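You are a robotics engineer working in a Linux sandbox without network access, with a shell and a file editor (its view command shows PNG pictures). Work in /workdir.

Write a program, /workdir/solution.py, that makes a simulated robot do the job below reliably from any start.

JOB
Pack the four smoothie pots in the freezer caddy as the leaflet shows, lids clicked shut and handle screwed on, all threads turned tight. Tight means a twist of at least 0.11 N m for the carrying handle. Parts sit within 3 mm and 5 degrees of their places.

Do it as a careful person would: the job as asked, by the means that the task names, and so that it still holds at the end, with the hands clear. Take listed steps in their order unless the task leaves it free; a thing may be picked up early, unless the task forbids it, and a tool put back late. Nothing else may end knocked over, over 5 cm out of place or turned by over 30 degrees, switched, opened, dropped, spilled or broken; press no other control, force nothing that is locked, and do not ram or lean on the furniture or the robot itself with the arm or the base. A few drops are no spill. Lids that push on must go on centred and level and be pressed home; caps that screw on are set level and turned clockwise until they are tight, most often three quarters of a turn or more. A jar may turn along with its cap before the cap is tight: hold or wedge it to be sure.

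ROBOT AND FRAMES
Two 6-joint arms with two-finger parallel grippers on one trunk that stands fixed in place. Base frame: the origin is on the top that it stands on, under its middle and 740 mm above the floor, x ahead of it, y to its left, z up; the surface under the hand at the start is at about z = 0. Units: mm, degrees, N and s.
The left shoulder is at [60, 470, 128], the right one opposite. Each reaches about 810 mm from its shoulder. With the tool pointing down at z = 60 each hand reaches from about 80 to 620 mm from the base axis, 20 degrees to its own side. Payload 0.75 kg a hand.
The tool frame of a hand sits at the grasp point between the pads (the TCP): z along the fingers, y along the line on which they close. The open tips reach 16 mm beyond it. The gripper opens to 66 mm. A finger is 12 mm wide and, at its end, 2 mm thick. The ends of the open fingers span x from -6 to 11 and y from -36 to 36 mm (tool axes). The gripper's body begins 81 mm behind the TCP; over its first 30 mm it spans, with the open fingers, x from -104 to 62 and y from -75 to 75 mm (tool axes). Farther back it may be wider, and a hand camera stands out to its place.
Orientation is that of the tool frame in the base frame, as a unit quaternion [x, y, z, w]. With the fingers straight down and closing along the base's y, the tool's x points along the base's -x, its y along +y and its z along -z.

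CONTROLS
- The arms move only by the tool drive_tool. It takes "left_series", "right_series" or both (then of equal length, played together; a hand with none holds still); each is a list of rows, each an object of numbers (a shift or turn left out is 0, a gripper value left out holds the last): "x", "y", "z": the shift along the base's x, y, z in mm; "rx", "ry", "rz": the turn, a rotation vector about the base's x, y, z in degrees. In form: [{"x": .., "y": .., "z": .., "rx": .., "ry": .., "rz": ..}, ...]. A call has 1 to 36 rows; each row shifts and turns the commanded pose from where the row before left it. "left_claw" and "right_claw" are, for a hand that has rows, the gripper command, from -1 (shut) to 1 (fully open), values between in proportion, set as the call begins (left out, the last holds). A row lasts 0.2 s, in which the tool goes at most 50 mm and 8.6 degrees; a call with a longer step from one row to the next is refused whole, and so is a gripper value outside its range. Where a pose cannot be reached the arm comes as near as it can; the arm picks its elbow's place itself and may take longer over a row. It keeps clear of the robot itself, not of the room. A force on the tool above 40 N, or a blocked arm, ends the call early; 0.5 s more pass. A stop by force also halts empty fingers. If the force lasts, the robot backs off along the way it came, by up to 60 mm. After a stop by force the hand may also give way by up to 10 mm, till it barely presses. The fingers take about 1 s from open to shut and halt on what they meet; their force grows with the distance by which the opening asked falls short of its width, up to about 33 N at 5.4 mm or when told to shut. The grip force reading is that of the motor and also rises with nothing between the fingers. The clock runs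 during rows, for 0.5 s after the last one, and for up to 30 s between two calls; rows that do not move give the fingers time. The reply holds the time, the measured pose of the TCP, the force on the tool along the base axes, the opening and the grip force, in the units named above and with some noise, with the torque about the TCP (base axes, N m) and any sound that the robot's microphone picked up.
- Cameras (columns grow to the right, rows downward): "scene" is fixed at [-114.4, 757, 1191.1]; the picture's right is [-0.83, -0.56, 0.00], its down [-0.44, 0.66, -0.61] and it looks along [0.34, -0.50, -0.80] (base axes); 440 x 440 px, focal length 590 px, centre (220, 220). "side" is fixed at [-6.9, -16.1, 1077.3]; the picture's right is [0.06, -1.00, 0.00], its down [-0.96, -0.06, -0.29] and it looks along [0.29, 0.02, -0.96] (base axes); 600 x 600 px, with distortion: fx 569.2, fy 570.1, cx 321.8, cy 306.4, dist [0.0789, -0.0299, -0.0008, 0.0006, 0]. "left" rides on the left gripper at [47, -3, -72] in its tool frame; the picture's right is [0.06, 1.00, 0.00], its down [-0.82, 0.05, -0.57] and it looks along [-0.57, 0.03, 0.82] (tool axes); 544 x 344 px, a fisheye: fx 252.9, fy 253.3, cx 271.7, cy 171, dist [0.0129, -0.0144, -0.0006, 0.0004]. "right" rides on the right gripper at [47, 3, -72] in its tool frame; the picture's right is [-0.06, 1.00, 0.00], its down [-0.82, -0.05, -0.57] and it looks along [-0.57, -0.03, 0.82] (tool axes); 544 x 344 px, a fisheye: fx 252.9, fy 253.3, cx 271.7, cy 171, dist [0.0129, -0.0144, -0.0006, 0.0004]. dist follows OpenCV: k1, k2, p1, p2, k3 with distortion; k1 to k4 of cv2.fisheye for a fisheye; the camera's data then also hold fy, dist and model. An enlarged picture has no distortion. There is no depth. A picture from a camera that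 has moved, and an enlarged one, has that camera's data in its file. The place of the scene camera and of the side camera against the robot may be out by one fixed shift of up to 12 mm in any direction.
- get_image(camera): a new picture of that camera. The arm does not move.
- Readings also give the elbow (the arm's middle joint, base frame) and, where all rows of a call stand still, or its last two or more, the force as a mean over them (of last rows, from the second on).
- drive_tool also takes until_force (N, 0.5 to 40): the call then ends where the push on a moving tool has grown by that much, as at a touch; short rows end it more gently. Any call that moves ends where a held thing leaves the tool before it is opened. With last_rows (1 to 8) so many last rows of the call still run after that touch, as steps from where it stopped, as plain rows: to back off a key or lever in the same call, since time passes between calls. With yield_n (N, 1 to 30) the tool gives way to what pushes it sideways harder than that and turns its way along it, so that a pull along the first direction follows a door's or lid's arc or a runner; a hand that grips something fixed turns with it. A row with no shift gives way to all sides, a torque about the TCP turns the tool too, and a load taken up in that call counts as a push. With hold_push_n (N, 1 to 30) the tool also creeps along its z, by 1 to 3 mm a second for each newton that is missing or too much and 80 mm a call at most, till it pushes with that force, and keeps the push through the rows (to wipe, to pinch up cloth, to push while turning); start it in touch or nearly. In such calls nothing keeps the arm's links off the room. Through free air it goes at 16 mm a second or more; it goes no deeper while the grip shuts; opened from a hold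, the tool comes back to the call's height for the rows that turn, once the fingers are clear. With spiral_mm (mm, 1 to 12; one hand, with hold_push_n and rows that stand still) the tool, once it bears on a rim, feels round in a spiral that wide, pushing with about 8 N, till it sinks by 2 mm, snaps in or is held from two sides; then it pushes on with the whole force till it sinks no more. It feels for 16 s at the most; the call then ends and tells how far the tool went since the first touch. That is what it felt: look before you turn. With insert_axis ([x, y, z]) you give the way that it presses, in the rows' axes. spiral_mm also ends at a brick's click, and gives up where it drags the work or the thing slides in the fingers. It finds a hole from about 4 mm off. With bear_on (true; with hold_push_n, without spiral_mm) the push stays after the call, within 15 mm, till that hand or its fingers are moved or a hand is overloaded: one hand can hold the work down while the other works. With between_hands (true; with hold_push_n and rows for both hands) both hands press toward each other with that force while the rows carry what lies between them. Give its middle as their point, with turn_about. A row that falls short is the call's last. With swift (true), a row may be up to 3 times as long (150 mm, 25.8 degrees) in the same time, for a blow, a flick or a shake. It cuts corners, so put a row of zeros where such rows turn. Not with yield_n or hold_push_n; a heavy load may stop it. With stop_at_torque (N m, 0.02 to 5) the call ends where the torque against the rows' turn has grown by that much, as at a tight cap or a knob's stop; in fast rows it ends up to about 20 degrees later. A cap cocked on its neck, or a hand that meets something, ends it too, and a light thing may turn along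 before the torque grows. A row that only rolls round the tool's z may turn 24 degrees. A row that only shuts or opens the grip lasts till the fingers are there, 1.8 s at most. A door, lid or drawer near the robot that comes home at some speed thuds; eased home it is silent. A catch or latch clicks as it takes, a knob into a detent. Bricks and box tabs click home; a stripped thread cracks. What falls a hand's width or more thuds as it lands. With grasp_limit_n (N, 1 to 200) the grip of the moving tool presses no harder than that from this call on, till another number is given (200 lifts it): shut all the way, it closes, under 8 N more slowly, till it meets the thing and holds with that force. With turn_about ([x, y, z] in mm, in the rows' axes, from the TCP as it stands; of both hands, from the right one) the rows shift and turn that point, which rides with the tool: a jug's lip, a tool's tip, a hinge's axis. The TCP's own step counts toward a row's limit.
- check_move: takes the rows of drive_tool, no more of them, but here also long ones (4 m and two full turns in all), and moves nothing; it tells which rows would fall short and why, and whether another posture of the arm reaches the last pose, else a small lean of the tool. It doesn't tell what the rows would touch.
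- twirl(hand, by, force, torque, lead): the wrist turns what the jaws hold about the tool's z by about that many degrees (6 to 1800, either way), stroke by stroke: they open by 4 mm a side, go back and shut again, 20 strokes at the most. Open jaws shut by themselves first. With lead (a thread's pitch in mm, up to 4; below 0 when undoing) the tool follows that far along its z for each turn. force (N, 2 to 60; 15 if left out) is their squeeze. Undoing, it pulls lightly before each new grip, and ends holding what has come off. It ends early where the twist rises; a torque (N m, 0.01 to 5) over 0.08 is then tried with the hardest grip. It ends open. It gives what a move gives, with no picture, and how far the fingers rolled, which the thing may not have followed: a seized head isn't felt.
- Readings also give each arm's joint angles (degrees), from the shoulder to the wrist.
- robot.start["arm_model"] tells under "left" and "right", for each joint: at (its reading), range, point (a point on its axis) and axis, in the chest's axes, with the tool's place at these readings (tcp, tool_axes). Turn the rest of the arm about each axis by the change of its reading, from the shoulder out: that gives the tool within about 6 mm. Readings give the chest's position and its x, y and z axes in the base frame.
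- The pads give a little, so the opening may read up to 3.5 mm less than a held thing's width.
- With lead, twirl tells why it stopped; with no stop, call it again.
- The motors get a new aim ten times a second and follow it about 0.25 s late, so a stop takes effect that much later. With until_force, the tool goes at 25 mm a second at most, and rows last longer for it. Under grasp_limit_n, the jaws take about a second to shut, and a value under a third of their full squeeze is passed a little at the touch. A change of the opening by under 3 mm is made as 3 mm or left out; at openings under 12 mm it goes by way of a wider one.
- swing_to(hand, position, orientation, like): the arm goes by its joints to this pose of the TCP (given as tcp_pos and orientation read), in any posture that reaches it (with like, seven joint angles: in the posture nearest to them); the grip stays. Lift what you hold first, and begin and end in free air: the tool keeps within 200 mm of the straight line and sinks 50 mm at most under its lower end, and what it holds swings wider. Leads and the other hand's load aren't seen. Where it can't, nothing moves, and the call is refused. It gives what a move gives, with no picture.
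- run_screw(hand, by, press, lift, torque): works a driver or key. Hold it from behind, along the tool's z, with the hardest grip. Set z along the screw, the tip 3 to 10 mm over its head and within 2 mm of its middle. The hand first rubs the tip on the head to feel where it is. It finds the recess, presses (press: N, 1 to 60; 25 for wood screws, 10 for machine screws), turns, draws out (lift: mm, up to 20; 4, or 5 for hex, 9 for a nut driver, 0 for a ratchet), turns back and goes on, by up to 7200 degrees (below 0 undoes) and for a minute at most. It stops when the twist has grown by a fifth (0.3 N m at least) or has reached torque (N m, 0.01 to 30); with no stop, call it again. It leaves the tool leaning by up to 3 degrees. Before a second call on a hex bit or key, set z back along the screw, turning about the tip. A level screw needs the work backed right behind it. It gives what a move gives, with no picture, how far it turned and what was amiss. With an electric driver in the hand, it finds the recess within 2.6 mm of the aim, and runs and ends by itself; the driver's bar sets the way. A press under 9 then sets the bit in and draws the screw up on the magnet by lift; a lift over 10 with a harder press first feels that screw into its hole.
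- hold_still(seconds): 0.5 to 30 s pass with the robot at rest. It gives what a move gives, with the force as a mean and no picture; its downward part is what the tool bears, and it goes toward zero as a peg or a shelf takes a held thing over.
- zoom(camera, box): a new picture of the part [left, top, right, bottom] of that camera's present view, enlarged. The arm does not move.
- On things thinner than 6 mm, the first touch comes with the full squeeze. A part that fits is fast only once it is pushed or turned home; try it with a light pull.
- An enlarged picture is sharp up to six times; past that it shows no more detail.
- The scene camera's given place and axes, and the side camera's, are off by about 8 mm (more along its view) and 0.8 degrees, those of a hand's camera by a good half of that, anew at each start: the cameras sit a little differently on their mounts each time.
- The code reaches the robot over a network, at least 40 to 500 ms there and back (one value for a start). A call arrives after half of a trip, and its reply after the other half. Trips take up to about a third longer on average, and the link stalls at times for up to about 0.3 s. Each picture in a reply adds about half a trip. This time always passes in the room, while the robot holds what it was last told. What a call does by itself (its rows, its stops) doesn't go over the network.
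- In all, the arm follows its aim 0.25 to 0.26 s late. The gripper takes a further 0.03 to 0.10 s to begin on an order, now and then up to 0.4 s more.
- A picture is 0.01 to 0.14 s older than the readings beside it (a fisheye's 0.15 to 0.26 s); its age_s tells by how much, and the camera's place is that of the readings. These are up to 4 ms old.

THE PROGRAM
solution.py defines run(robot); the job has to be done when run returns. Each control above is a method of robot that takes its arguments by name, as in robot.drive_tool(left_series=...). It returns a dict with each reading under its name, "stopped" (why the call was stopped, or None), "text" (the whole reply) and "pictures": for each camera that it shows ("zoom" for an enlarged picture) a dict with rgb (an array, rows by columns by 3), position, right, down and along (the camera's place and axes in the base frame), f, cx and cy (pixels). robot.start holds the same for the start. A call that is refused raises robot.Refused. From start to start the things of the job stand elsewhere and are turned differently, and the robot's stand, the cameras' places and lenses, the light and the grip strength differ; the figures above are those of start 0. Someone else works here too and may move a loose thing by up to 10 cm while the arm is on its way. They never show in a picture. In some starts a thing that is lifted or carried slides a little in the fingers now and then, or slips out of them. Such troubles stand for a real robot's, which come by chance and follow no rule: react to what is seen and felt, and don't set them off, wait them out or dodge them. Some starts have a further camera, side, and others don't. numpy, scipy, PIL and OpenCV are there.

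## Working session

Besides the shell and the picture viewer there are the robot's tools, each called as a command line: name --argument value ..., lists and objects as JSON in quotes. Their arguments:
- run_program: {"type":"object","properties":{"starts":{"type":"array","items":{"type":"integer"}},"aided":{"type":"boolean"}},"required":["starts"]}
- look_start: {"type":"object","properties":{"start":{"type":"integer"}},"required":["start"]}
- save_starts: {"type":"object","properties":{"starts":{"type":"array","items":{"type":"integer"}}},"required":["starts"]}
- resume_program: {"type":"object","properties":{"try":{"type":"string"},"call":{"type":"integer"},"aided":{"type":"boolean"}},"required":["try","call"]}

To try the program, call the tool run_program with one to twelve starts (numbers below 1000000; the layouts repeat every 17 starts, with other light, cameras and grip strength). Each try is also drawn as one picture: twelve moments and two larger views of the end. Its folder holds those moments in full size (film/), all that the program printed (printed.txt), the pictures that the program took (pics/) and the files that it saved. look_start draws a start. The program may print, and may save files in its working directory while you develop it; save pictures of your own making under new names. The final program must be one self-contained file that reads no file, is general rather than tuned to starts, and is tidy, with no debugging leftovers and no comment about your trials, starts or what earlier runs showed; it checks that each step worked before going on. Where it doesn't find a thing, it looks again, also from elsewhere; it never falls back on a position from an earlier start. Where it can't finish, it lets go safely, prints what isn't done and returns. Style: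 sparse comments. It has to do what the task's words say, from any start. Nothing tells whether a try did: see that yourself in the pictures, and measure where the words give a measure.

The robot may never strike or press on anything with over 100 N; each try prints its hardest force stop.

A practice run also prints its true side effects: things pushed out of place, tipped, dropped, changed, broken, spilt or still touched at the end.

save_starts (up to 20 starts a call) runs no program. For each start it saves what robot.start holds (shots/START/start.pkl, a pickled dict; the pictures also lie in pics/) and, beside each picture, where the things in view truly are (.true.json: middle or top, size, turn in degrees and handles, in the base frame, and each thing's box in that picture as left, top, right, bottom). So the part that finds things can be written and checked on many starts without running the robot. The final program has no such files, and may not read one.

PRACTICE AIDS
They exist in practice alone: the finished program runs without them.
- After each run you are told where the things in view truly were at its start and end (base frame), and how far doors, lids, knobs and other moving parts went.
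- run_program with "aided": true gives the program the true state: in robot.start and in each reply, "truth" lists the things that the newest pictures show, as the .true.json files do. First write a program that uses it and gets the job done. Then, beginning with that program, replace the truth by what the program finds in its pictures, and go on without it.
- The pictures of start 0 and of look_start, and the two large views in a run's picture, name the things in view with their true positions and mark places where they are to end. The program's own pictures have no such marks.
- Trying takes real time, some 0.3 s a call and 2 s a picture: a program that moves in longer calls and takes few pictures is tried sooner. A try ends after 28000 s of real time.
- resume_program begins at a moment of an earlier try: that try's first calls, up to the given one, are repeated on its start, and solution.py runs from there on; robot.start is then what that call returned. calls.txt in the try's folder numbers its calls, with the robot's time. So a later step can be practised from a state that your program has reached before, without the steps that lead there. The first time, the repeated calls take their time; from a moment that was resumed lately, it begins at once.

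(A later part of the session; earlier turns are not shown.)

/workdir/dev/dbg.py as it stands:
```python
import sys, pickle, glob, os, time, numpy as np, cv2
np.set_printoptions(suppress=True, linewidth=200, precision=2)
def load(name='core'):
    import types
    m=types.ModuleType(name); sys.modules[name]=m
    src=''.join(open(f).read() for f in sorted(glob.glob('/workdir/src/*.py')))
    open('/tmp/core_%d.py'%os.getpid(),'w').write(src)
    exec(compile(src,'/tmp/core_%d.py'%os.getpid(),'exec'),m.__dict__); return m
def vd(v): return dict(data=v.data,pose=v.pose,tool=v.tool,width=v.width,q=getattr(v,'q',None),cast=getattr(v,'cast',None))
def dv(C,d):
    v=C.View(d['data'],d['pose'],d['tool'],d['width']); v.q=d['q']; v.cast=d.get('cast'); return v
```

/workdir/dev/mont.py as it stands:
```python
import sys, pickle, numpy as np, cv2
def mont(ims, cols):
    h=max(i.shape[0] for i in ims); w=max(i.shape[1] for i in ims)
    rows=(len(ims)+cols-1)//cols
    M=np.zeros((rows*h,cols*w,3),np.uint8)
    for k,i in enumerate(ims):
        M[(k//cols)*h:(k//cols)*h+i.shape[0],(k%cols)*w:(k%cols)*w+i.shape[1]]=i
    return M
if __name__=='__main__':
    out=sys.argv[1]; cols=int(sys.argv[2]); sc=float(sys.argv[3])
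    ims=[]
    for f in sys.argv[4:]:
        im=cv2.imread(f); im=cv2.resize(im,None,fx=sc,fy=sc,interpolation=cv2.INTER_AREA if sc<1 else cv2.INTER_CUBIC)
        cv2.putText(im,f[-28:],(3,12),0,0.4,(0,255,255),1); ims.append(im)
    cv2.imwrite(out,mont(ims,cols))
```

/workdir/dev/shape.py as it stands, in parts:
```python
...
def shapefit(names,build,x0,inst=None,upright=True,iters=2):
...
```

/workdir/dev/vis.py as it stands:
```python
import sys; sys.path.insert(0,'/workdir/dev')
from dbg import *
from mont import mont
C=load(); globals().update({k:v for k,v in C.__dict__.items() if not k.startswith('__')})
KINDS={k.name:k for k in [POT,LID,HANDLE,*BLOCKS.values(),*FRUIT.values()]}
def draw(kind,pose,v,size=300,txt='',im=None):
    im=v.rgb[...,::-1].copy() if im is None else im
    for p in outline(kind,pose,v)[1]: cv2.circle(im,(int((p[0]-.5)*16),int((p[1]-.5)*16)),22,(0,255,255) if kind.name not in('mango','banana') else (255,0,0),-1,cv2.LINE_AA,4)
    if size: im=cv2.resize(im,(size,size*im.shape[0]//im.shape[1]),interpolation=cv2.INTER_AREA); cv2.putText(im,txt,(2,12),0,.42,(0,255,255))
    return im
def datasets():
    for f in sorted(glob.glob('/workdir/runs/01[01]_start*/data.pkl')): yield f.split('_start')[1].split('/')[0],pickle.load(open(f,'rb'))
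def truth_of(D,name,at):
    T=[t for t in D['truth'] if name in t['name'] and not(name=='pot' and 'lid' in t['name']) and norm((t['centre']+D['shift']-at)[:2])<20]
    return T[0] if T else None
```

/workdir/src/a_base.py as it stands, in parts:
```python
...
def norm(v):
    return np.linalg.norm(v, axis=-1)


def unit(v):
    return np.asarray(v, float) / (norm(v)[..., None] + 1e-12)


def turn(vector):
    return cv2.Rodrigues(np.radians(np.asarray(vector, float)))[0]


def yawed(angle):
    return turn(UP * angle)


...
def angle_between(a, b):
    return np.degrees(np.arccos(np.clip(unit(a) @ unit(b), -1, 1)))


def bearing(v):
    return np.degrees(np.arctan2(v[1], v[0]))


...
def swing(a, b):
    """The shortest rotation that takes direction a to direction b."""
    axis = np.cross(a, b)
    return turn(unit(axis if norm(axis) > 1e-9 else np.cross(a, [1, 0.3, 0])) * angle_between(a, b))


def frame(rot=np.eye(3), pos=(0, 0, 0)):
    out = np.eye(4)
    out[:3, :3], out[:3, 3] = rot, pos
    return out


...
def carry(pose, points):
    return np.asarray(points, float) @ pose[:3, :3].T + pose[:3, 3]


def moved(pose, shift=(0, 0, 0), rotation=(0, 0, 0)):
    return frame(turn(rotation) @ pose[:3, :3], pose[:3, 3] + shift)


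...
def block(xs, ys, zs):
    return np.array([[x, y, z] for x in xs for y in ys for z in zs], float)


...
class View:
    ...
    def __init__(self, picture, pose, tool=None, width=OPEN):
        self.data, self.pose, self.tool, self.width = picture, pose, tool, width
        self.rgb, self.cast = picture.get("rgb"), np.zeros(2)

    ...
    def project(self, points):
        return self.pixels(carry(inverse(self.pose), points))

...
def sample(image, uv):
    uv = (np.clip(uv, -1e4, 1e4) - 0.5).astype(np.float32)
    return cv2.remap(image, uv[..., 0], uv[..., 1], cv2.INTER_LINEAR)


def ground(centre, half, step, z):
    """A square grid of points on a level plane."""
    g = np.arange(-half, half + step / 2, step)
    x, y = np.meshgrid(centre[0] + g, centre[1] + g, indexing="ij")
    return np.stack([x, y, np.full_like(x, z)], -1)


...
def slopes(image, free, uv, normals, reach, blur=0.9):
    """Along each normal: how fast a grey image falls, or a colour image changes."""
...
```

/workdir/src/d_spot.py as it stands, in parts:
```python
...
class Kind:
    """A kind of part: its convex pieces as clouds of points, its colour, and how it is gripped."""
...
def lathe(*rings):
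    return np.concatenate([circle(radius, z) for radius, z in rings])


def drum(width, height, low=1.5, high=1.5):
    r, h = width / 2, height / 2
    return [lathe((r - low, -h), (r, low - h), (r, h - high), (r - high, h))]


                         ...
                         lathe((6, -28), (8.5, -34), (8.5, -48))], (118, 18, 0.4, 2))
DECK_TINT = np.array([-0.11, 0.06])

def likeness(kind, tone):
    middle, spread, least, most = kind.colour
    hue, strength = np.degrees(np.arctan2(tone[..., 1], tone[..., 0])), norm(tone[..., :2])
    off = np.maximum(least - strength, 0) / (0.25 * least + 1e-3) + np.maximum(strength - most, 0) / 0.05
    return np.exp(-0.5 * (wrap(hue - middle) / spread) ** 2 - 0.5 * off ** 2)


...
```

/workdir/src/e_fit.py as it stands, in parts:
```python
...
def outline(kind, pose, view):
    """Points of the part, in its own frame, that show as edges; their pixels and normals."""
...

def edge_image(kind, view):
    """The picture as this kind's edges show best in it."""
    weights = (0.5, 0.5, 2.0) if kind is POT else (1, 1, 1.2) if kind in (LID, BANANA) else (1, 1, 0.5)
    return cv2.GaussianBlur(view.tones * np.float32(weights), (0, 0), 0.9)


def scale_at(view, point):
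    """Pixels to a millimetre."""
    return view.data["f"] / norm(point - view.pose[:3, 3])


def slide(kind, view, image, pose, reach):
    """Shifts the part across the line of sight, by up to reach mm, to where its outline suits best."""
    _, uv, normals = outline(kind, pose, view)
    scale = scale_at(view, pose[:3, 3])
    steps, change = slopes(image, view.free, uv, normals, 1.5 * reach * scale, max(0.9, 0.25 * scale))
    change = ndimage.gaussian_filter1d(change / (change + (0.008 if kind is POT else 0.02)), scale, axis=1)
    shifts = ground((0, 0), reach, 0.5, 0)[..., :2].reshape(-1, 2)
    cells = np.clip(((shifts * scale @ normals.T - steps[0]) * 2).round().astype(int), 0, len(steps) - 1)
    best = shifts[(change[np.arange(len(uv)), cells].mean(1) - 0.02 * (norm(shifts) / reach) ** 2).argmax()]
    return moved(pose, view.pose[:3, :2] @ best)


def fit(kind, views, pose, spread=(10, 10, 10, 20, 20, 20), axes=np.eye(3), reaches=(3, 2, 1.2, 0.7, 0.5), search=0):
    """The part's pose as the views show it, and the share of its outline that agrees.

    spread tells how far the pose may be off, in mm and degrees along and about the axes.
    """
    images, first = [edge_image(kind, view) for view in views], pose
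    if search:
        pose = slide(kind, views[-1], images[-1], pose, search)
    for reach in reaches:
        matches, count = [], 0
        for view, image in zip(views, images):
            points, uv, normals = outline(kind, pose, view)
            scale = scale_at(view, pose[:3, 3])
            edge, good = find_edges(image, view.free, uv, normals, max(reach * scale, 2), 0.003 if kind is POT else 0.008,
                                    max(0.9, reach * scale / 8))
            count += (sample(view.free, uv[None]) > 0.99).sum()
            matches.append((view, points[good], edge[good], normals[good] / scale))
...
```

View /workdir/dev/m1.png

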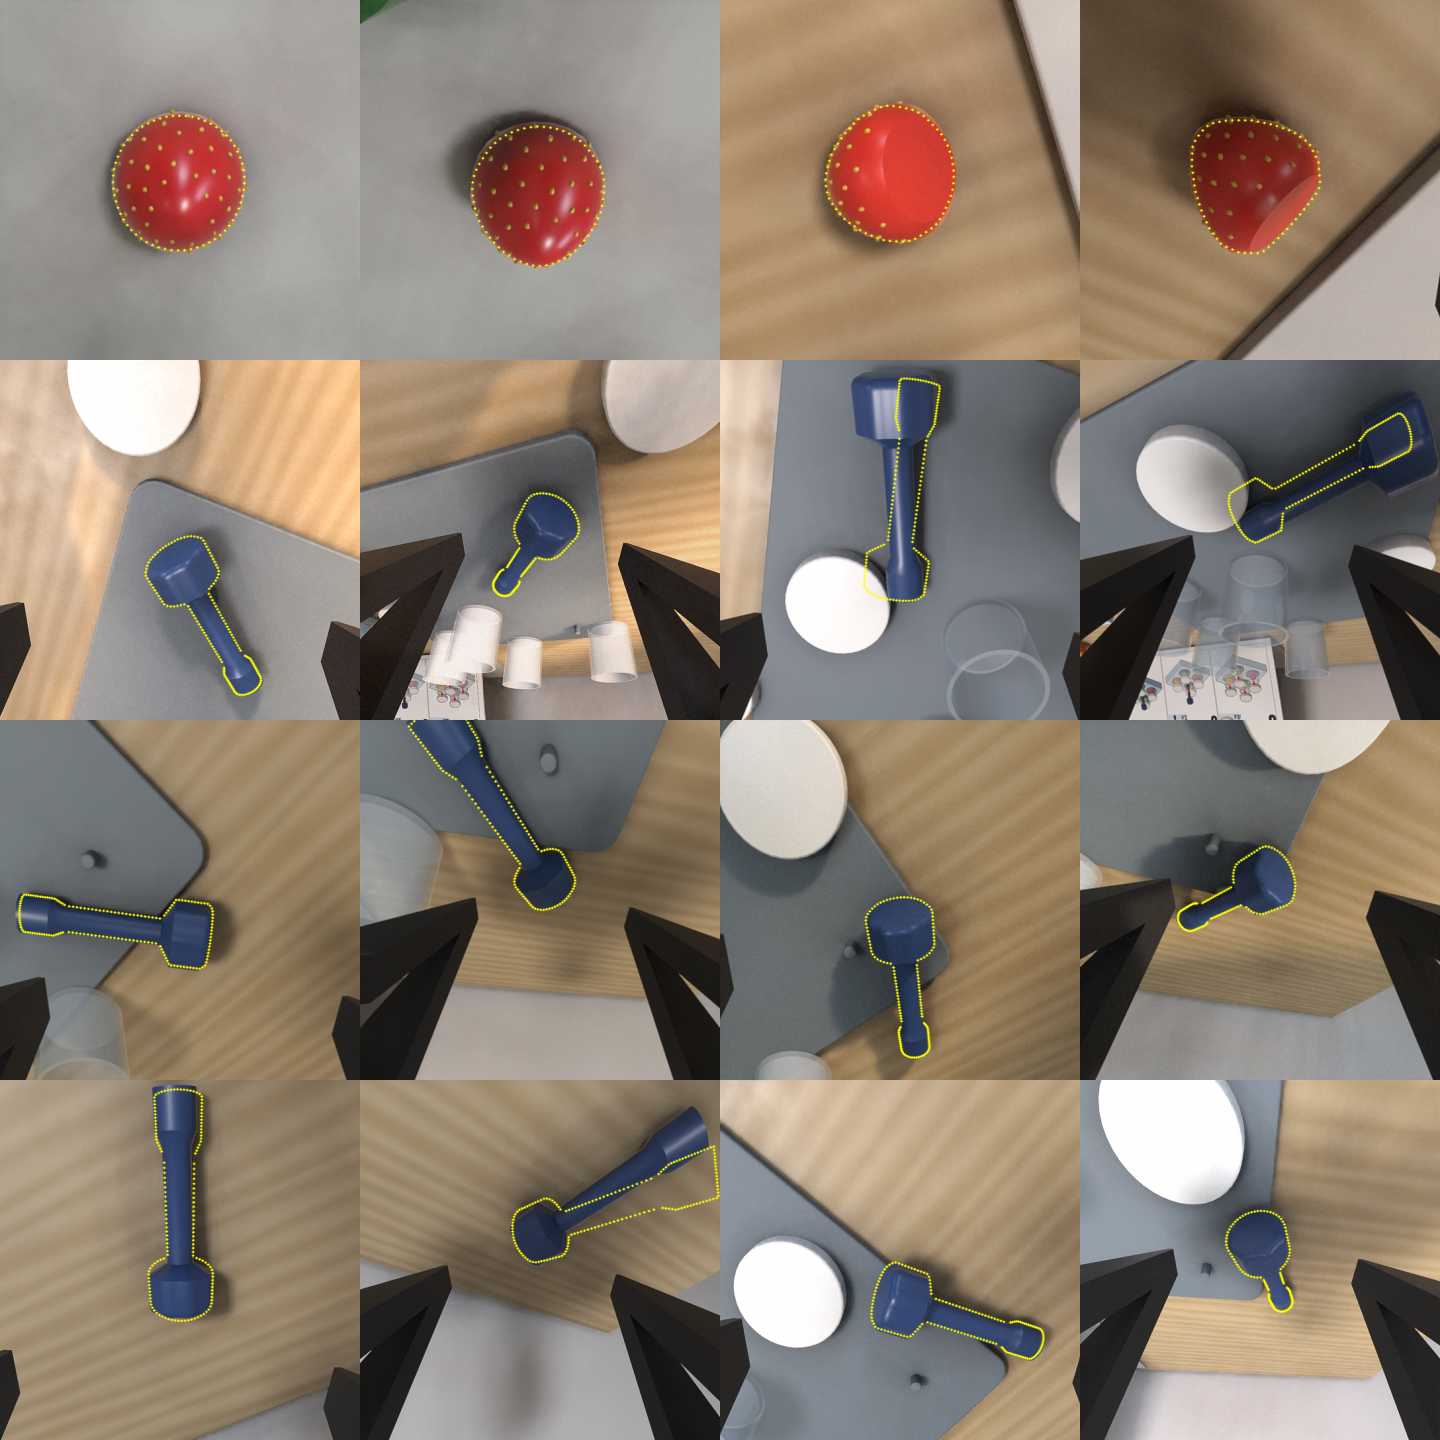

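```bash
cd /workdir/dev; cat > shape3.py <<'E'
from shape import *
ims=[]
k=HANDLE
bh=lambda x:[lathe((x[0]-x[1],53),(x[0],53-x[1]),(x[0],x[2]),(x[3],x[4])),lathe((x[3],x[4]),(x[3],x[5])),lathe((x[3],x[5]),(x[6],x[7]),(x[6],x[8]))]
x0=[18,2.5,32,7,24,-30,10,-37,-53]; I=[]; k.pieces=bh(x0)
for n,D in datasets():
    for name,at,vs in D['close']:
        if name=='handle' and n not in('9',):
            vs=[dv(C,d) for d in vs]; v=vs[0]
            g=np.array([[np.r_[at[:2],12]+yawed(a)@[r,0,0] for r in range(18,84,4)] for a in range(0,360,3)])
            a=3*ndimage.uniform_filter1d(likeness(k,sample(v.tones,v.project(g))).mean(1),3,mode='wrap').argmax()
            h=frame(yawed(a)@turn([0,-85,0]),np.r_[at[:2],18]+yawed(a)@[40,0,0])
            p,s=fit(k,vs[:1],h,search=8,reaches=(6,4,3,2,1.2,.7,.5)); p,s2=fit(k,vs,p,reaches=(6,4,3,2,1.2,.7,.5)); print(n,a,s,s2,p[:3,3],angle_between(p[:3,2],UP)); I.append([k,vs,p,0])
x,I=shapefit(['handle'],bh,x0,I,False,6)
for i in I:
    p,s=fit(k,i[1],i[2]); print(s,[fit(k,[v],p)[1] for v in i[1]],'low knob',carry(p,[0,0,40])[2]-x[0],'low socket',carry(p,[0,0,-50])[2]-x[6])
for i in I[:2]: ims+=[draw(k,i[2],v,450) for v in i[1]]
cv2.imwrite('m1.png',mont(ims,4))
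E
time python shape3.py
```

```text
13 318 0.4988602153339986 0.4221788271075435 [284.91 291.58  21.47] 83.98735207233898
15 219 0.6575048091704976 0.5210926519838452 [421.77 341.85  13.04] 85.60622290070712
16 330 0.6457103356839787 0.3996906777115507 [478.86 427.17  17.1 ] 79.20998423266252
19 156 0.07545960786768291 0.3533186479556191 [586.36 526.75   5.04] 78.54952385887842
6 12 0.5714687009403084 0.4654748494094627 [443.65 351.96  15.2 ] 72.39034770494052
['handle'] [ 17.57   2.44  33.76   6.64  27.56 -24.88   9.61 -30.93 -46.65] rms 0.119 dz 18.69
0.6007443742091261 [0.7928684026618454, 0.6809534800825072] low knob 8.54113315480829 low socket 7.980836403747503
0.5409224933111902 [0.6898903300957391, 0.6647002542039137] low knob 2.400099234590588 low socket 9.895286643155263
0.6399379805637135 [0.6734182136348514, 0.6139933389868905] low knob 8.117290732745847 low socket -1.3907885414622019
0.7319666723613444 [0.7685610333672426, 0.812893958296153] low knob -0.0419393618207593 low socket -1.0266237939114298
0.5013496982100293 [0.721317344995626, 0.594675898757336] low knob 10.922681576731268 low socket 0.9225346804317809
real	0m22.811s
user	0m25.294s
sys	0m0.260s
```

```bash
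cd /workdir; python - <<'E'
s=open('src/d_spot.py').read()
a=s.index('def drum'); b=s.index('DECK_TINT')
s=s[:a]+'''def drum(width, height, low, high):
    r, h = width / 2, height / 2
    return [lathe((r - low, -h), (r, low - h), (r, h - high), (r - high, h))]


def cube(width, rounding):
    corners = block(*[(-1, 1)] * 3) * (width / 2 - rounding)
    return [(corners[:, None] + rounding * unit(block(*[(-1, -0.4, 0, 0.4, 1)] * 3))).reshape(-1, 3)]


# A colour is (hue, its spread, least and most strength), against a white lid.
POT = Kind("pot", [lathe((26.5, -30.2), (26.5, 31))], force=14, bite=20)
LID = Kind("lid", drum(59.3, 12.3, 0, 1.35), (0, 1000, 0, 0.06), force=15, bite=6)
BLOCKS = {well: Kind(name + " block", drum(40.8, 22.1, 1.4, 2.6), colour, force=6, bite=5) for well, name, colour in (
    ("green", "spinach", (-131, 12, 0.3, 2)), ("orange", "carrot", (-51, 10, 0.45, 2)),
    ("pink", "raspberry", (20, 10, 0.3, 2)), ("purple", "blueberry", (56, 12, 0.3, 2)))}
BANANA = Kind("banana", drum(27.9, 24.1, 1.4, 1.8), (-78, 18, 0.12, 0.3), force=3, bite=4)
MANGO = Kind("mango", cube(21.6, 2.3), (-78, 9, 0.35, 2), force=3, bite=4, square=True)
STRAWBERRY = Kind("strawberry", [lathe((9.9, -13.5), (12.8, -10), (14.2, -6), (13.7, -2), (12, 2), (9.8, 6), (6.5, 10),
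                                       (3.6, 12.5), (1, 13.5))], (-7, 10, 0.45, 2), force=3, bite=16)
KIWI = Kind("kiwi", drum(31.8, 18.4, 0.9, 2.5), (-104, 9, 0.45, 2), force=3, bite=5)
FRUIT = {"green": BANANA, "orange": MANGO, "pink": STRAWBERRY, "purple": KIWI}
HANDLE = Kind("handle", [lathe((15.1, 50), (17.5, 47.5), (17.5, 30.6), (6.6, 24.4)), lathe((6.6, 24.4), (6.6, -28)),
                         lathe((6.6, -28), (9.6, -34), (9.6, -50))], (118, 18, 0.4, 2), force=30, bite=10)
'''+s[b:]
open('src/d_spot.py','w').write(s)
E
cat >> src/e_fit.py <<'E'


def rested(kind, rot, place, floor):
    """The pose of a part that is turned like this and touches a floor at this height."""
    return frame(rot, (*place[:2], floor - (kind.cloud @ rot[2]).min()))


def tilt_of(pose):
    return angle_between(pose[:3, 2], UP)


def agreement(kind, views, pose):
    """The share of the outline that agrees when each view may be a little off, and the colour inside it."""
    shares = []
    for view in views:
        own, share = fit(kind, [view], pose, (0.15, 0.15, 0.15, 0.3, 0.3, 0.3), reaches=(1, 0.5))
        if kind.colour:
            inner = np.concatenate([piece.mean(0) + 0.75 * (piece - piece.mean(0)) for piece in kind.pieces])
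            uv = view.project(carry(own, inner[None]))
            tone = sample(view.tones, uv)[sample(view.free, uv) > 0.99]
            share *= len(tone) and min(1.0, 4 * float(likeness(kind, np.median(tone, 0))))
        shares.append(share)
    return float(np.mean(shares))


def locate(kind, views, place, floor=4.0):
    """The pose of a loose part near this place, however it lies, and how well that agrees."""
    spins = (0, 30, 60) if kind.square else (0,)
    rounds = [[(0, 0, spin) for spin in spins],
              [(way, 20, spin - way) for way in range(0, 360, 60) for spin in spins],
              [(way, 127 if kind is STRAWBERRY else 90, 0) for way in range(0, 360, 30) if not kind.square]]
    results = []
    for turns in rounds:
        for way, tilt, spin in turns:
            guess = rested(kind, yawed(way) @ turn([0, tilt, 0]) @ yawed(spin), place, floor)
            if kind is HANDLE and tilt > 45:
                guess = moved(guess, -40 * guess[:3, 2])
                along = carry(guess, block([0], [0], range(-45, 45, 5))[None])
                if likeness(kind, sample(views[0].tones, views[0].project(along))).mean() < 0.3:
                    continue
            pose = fit(kind, views[:1], guess, (8, 8, 3, 12, 12, 15), reaches=(6, 4, 3, 2), search=8)[0]
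            pose = fit(kind, views, pose)[0]
            lowest = carry(pose, kind.cloud)[:, 2].min()
            results.append((agreement(kind, views, pose) - 0.04 * max(abs(lowest - floor) - 7, 0), pose))
        if max(r[0] for r in results) > 0.8 and kind is not STRAWBERRY:
            break
    share, pose = max(results, key=lambda r: r[0])
    return pose, share
E
cat > dev/tfit.py <<'E'
from vis import *
ims=[]
for n,D in datasets():
    s=''
    for name,at,vs in D['close']:
        if not vs: continue
        k=KINDS[name]; vs=[dv(C,d) for d in vs]; t=truth_of(D,name,at); t0=time.time()
        at=at+np.random.RandomState(1).normal(0,2,3)
        p1,s1=locate(k,vs[:1],at); t1=time.time()-t0; p2,s2=locate(k,vs,at)
        tl=tilt_of
        bad=t is not None and abs(tl(p2)-t['tilt'])>2.5 or s2<.6 or norm(p1[:3,3]-p2[:3,3])>2 or abs(tl(p1)-tl(p2))>4
        if bad:
            print(n,'%-9s'%name[:9],'score %.2f %.2f'%(s1,s2),'tilt %.1f %.1f'%(tl(p1),tl(p2)),t and t['tilt'],'d1',p1[:3,3]-p2[:3,3],'z',t and round(p2[2,3]-t['centre'][2],1),'%.1fs'%t1)
            ims+=[draw(k,p2,v,230,n+name) for v in vs]
        s+=' %s %.2f/%.2f'%(name[:3],s1,s2)
    print(n,s)
cv2.imwrite('/workdir/dev/m1.png',mont(ims[:48],8))
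E
cd dev; time python tfit.py
```

```text
13 handle    score 0.30 0.18 tilt 18.7 85.4 None d1 [-34.5   22.9   34.91] z None 0.4s
13 raspberry score 0.96 0.80 tilt 0.2 2.7 0 d1 [-0.44 -0.07  0.36] z 0.6 0.0s
13 mango     score 0.94 0.71 tilt 2.0 3.4 0 d1 [-0.04 -0.14 -1.78] z -0.8 0.1s
13  lid 0.99/0.95 lid 0.99/0.94 lid 0.99/0.93 lid 0.99/0.93 han 0.30/0.18 pot 0.88/0.83 pot 0.91/0.84 pot 0.90/0.82 pot 0.86/0.83 spi 0.92/0.89 car 0.95/0.92 ras 0.96/0.80 blu 0.96/0.93 ban 0.99/0.87 man 0.94/0.71 str 0.81/0.81 kiw 0.93/0.89
9 lid       score 0.75 0.89 tilt 11.0 1.6 0 d1 [ 0.03  0.19 -0.78] z 0.8 0.6s
9 handle    score 0.17 0.15 tilt 96.6 95.2 None d1 [ 0.44 -0.37  2.07] z None 0.4s
9 pot       score 0.42 0.82 tilt 0.6 0.5 0 d1 [ 1.66 -3.36 -9.09] z 0.7 0.9s
9 strawberr score 0.79 0.67 tilt 35.4 123.1 130 d1 [-1.98  1.08  5.74] z 0.8 0.7s
9  lid 0.99/0.96 lid 0.75/0.89 lid 0.96/0.77 lid 0.98/0.95 han 0.17/0.15 pot 0.87/0.80 pot 0.38/0.81 pot 0.87/0.84 pot 0.42/0.82 spi 0.94/0.90 car 0.95/0.84 ras 0.95/0.91 blu 0.94/0.84 ban 0.97/0.94 man 0.92/0.83 str 0.79/0.67 kiw 0.93/0.89
15 lid       score 0.57 0.37 tilt 11.7 12.0 0 d1 [-0.35  1.47 -3.63] z 2.6 0.6s
15 pot       score 0.45 0.72 tilt 0.3 1.0 0 d1 [ 2.17 -3.39 -9.38] z 1.0 0.9s
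15 pot       score 0.43 0.78 tilt 0.3 0.5 0 d1 [ 1.64 -3.49 -9.24] z 0.6 1.0s
15 raspberry score 0.86 0.80 tilt 12.6 18.3 20 d1 [-0.14  1.31 -1.58] z 0.0 0.0s
15 mango     score 0.97 0.79 tilt 20.0 21.9 26 d1 [ 0.36  0.25 -1.73] z -1.6 0.1s
15 strawberr score 0.85 0.80 tilt 9.5 1.0 0 d1 [-0.52 -0.19  0.04] z -1.2 0.7s
15  lid 0.57/0.37 lid 0.94/0.89 lid 0.98/0.96 lid 0.98/0.92 han 0.81/0.68 pot 0.82/0.64 pot 0.88/0.75 pot 0.45/0.72 pot 0.43/0.78 spi 0.94/0.91 car 0.95/0.93 ras 0.86/0.80 blu 0.91/0.88 ban 0.96/0.90 man 0.97/0.79 str 0.85/0.80 kiw 0.92/0.87
16 mango     score 0.82 0.73 tilt 3.6 4.5 0 d1 [ 0.85  0.23 -1.93] z -1.6 0.1s
16  lid 0.99/0.86 lid 0.99/0.85 lid 0.99/0.84 lid 0.99/0.83 han 0.68/0.65 pot 0.81/0.81 pot 0.91/0.85 pot 0.93/0.84 pot 0.90/0.86 spi 0.93/0.78 car 0.94/0.81 ras 0.95/0.79 blu 0.90/0.79 ban 0.96/0.93 man 0.82/0.73 str 0.84/0.85 kiw 0.94/0.82
19 lid       score 0.54 0.45 tilt 9.0 14.1 0 d1 [ 1.35 -1.14 -5.81] z 3.7 0.6s
19 lid       score 0.56 0.43 tilt 8.6 13.5 None d1 [-1.03 -2.12 -6.74] z None 0.7s
19 pot       score 0.47 0.82 tilt 0.8 0.3 0 d1 [ 1.83 -2.03 -9.27] z -0.4 0.9s
19 pot       score 0.42 0.83 tilt 0.4 0.2 0 d1 [ 2.84 -2.53 -9.35] z -0.5 0.9s
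19 pot       score 0.44 0.85 tilt 0.6 0.2 0 d1 [ 2.27 -2.86 -9.22] z -0.4 0.9s
19 mango     score 0.80 0.72 tilt 5.6 6.2 0 d1 [ 0.69  0.33 -2.21] z -1.1 0.1s
19  lid 0.99/0.97 lid 0.54/0.45 lid 0.96/0.86 lid 0.56/0.43 han 0.77/0.74 pot 0.71/0.82 pot 0.47/0.82 pot 0.42/0.83 pot 0.44/0.85 spi 0.94/0.90 car 0.83/0.85 ras 0.96/0.93 blu 0.95/0.93 ban 0.97/0.96 man 0.80/0.72 str 0.83/0.81 kiw 0.93/0.90
6 lid       score 0.89 0.43 tilt 0.2 12.8 0 d1 [-1.19 -0.47 -4.87] z 4.4 0.3s
6 handle    score 0.29 0.13 tilt 25.7 25.4 None d1 [ 0.12 -0.24  0.49] z None 0.4s
6 pot       score 0.51 0.48 tilt 2.8 2.5 0 d1 [0.   0.43 2.57] z -0.5 1.0s
6 spinach b score 0.98 0.93 tilt 14.5 22.8 23 d1 [-1.18 -0.43  0.35] z 0.8 0.0s
6  lid 0.99/0.63 lid 0.98/0.88 lid 0.89/0.43 lid 0.99/0.92 han 0.29/0.13 pot 0.51/0.48 pot 0.88/0.78 pot 0.88/0.81 pot 0.89/0.83 spi 0.98/0.93 car 0.94/0.91 ras 0.97/0.94 blu 0.92/0.90 ban 0.98/0.92 man 0.86/0.81 str 0.84/0.83 kiw 0.93/0.90
real	1m7.091s
user	1m6.483s
sys	0m0.359s
```

```bash
cd /workdir; python - <<'E'
s=open('src/e_fit.py').read()
a=s.index('def edge_image'); b=s.index('def scale_at')
s=s[:a]+'''def edge_image(kind, view):
    """The picture as this kind's edges show best in it."""
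    weights = (0.5, 0.5, 2.0) if kind is POT else (1, 1, 1.2) if kind in (LID, BANANA) else (1, 1, 0.5)
    if weights not in view.weighted:
        view.weighted[weights] = cv2.GaussianBlur(view.tones * np.float32(weights), (0, 0), 0.9)
    return view.weighted[weights]


'''+s[b:]
a=s.index('def slide'); b=s.index('    for reach in reaches:')
s=s[:a]+'''def slide(kind, view, pose, reach):
    """Shifts the part across the line of sight, by up to reach mm, to where its outline suits best."""
    _, uv, normals = outline(kind, pose, view)
    scale, sight = scale_at(view, pose[:3, 3]), unit(pose[:3, 3] - view.pose[:3, 3])
    steps, change = slopes(edge_image(kind, view), view.free, uv, normals, 1.6 * reach * scale, max(0.9, 0.2 * scale))
    change = ndimage.gaussian_filter1d(change / (change + (0.008 if kind is POT else 0.02)), 0.8 * scale, axis=1)
    across = swing(view.pose[:3, 2], sight) @ view.pose[:3, :2]
    shifts = ground((0, 0), reach, 0.5, 0)[..., :2].reshape(-1, 2)
    in_picture = view.project(pose[:3, 3] + across.T) - view.project(pose[:3, 3])
    cells = np.clip(((shifts @ in_picture @ normals.T - steps[0]) * 2).round().astype(int), 0, len(steps) - 1)
    suits = change[np.arange(len(uv)), cells].mean(1) - 0.02 * (norm(shifts) / reach) ** 2
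    return moved(pose, across @ shifts[suits.argmax()]), suits.max()


def fit(kind, views, pose, spread=(10, 10, 10, 20, 20, 20), axes=np.eye(3), reaches=(1.6, 1.2, 0.8, 0.5), first=None):
    """The part's pose as the views show it, and the share of its outline that agrees.

    spread tells how far the pose may be from the first, in mm and degrees along and about the axes.
    """
    images, first = [edge_image(kind, view) for view in views], pose if first is None else first
'''+s[b:]
a=s.index('def locate')
s=s[:a]+'''def handle_guesses(view, place):
    grid = ground(place, 120, 2, 18)
    blue = likeness(HANDLE, sample(view.tones, view.project(grid))) * sample(view.free, view.project(grid)) > 0.4
    labels, count = ndimage.label(ndimage.binary_closing(blue, iterations=2))
    if not count:
        return []
    points = grid[labels == 1 + np.bincount(labels.ravel())[1:].argmax()]
    way = np.linalg.svd(points - points.mean(0), full_matrices=False)[2][0]
    along = (points - points.mean(0)) @ way
    middle = points.mean(0) + way * (along.min() + along.max()) / 2
    return [rested(HANDLE, yawed(bearing(way) + flip) @ turn([0, tilt, 0]), middle, floor)
            for flip in (0, 180) for tilt, floor in ((85, 0), (85, 8), (78, 0), (72, 0), (92, 0))]


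def locate(kind, views, place):
    """The pose of a loose part near this place, however it lies, and how well that agrees."""
    spins = range(0, 90, 15) if kind.square else (0,)
    tilts = (8, 15) if kind in (POT, LID) else (14, 25)
    upright = [rested(kind, yawed(spin), place, floor) for spin in spins for floor in (0, 8)]
    tilted = [rested(kind, turn(yawed(way)[0] * tilt) @ yawed(spin), place, 0)
              for way in range(0, 360, 45) for tilt in tilts for spin in spins[::2]]
    lying = [rested(kind, yawed(way) @ turn([0, 127 if kind is STRAWBERRY else 90, 0]), place, floor)
             for way in range(0, 360 if kind is STRAWBERRY else 180, 15) for floor in (0, 8) if not kind.square]
    if kind is HANDLE:
        tilted, lying = handle_guesses(views[0], place), []
    results = [(0.0, upright[0])]
    for guesses in (upright, tilted, lying):
        for pose, _ in sorted((slide(kind, views[0], guess, 8) for guess in guesses), key=lambda r: -r[1])[:4]:
            pose = fit(kind, views[:1], pose, (4, 4, 3, 8, 8, 10), reaches=(4, 3, 2) if kind is HANDLE else (1.6, 1.2))[0]
            if len(views) > 1:
                pose = fit(kind, views, pose, reaches=(2.5, 1.6))[0]
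            pose = fit(kind, views, pose)[0]
            lowest = carry(pose, kind.cloud)[:, 2].min()
            results.append((agreement(kind, views, pose) - 0.04 * max(abs(lowest - 4) - 7, 0), pose))
        if max(r[0] for r in results) > 0.8 and kind is not STRAWBERRY:
            break
    share, pose = max(results, key=lambda r: r[0])
    return pose, share
'''
open('src/e_fit.py','w').write(s)
s=open('src/a_base.py').read()
s=s.replace('self.rgb, self.cast = picture.get("rgb"), np.zeros(2)','self.rgb, self.cast, self.weighted = picture.get("rgb"), np.zeros(2), {}')
open('src/a_base.py','w').write(s)
E
cd dev; time python tfit.py
```

```text
13 raspberry score 0.96 0.79 tilt 0.2 2.6 0 d1 [-0.44 -0.06  0.43] z 0.5 0.0s
13  lid 0.99/0.95 lid 0.98/0.94 lid 0.99/0.93 lid 0.99/0.93 han 0.80/0.68 pot 0.90/0.83 pot 0.91/0.84 pot 0.90/0.83 pot 0.86/0.83 spi 0.93/0.89 car 0.95/0.91 ras 0.96/0.79 blu 0.96/0.93 ban 0.99/0.86 man 0.94/0.72 str 0.83/0.81 kiw 0.93/0.90
9 handle    score 0.56 0.33 tilt 90.1 91.0 None d1 [ 0.05 -0.33 -0.5 ] z None 0.2s
9 strawberr score 0.75 0.68 tilt 127.7 123.5 130 d1 [-0.15  0.22  1.08] z 0.7 0.4s
9  lid 0.99/0.96 lid 0.99/0.89 lid 0.96/0.78 lid 0.99/0.95 han 0.56/0.33 pot 0.86/0.81 pot 0.86/0.80 pot 0.88/0.84 pot 0.87/0.82 spi 0.96/0.91 car 0.95/0.85 ras 0.95/0.90 blu 0.94/0.85 ban 0.97/0.94 man 0.92/0.83 str 0.75/0.68 kiw 0.93/0.91
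15 raspberry score 0.86 0.79 tilt 12.3 18.3 20 d1 [-0.06  1.29 -1.72] z -0.1 0.0s
15 mango     score 0.94 0.77 tilt 16.2 23.6 26 d1 [ 0.69 -0.31 -3.  ] z -1.1 0.1s
15 strawberr score 0.86 0.82 tilt 6.5 1.7 0 d1 [-0.37  0.04 -0.04] z -1.2 0.4s
15  lid 0.96/0.93 lid 0.92/0.88 lid 0.99/0.96 lid 0.98/0.92 han 0.82/0.69 pot 0.83/0.64 pot 0.87/0.75 pot 0.86/0.73 pot 0.87/0.79 spi 0.94/0.92 car 0.95/0.93 ras 0.86/0.79 blu 0.91/0.88 ban 0.96/0.91 man 0.94/0.77 str 0.86/0.82 kiw 0.93/0.87
16 mango     score 0.82 0.69 tilt 3.7 3.3 0 d1 [ 0.71  0.33 -1.63] z -1.3 0.1s
16  lid 0.99/0.87 lid 0.99/0.79 lid 0.99/0.84 lid 0.99/0.83 han 0.68/0.66 pot 0.82/0.81 pot 0.90/0.85 pot 0.92/0.84 pot 0.90/0.87 spi 0.93/0.78 car 0.95/0.81 ras 0.94/0.79 blu 0.90/0.79 ban 0.96/0.92 man 0.82/0.69 str 0.85/0.84 kiw 0.94/0.83
19 mango     score 0.81 0.72 tilt 5.6 6.2 0 d1 [ 0.44  0.2  -1.51] z -1.1 0.1s
19  lid 0.99/0.98 lid 0.98/0.97 lid 0.97/0.87 lid 0.96/0.95 han 0.77/0.75 pot 0.88/0.83 pot 0.89/0.84 pot 0.88/0.84 pot 0.88/0.86 spi 0.94/0.90 car 0.84/0.84 ras 0.95/0.94 blu 0.95/0.93 ban 0.98/0.96 man 0.81/0.72 str 0.84/0.81 kiw 0.94/0.90
6 handle    score 0.78 0.51 tilt 77.4 78.1 None d1 [-0.12  0.14  0.84] z None 0.2s
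6 spinach b score 0.98 0.93 tilt 14.5 22.8 23 d1 [-1.17 -0.45  0.32] z 0.8 0.0s
6 mango     score 0.86 0.81 tilt 3.4 0.6 0 d1 [ 0.99 -0.09 -1.91] z 0.2 0.1s
6  lid 0.99/0.63 lid 0.98/0.90 lid 0.92/0.67 lid 0.99/0.92 han 0.78/0.51 pot 0.84/0.78 pot 0.86/0.78 pot 0.90/0.81 pot 0.89/0.83 spi 0.98/0.93 car 0.94/0.92 ras 0.97/0.94 blu 0.93/0.91 ban 0.98/0.93 man 0.86/0.81 str 0.82/0.82 kiw 0.93/0.88
real	0m33.098s
user	0m32.456s
sys	0m0.243s
```

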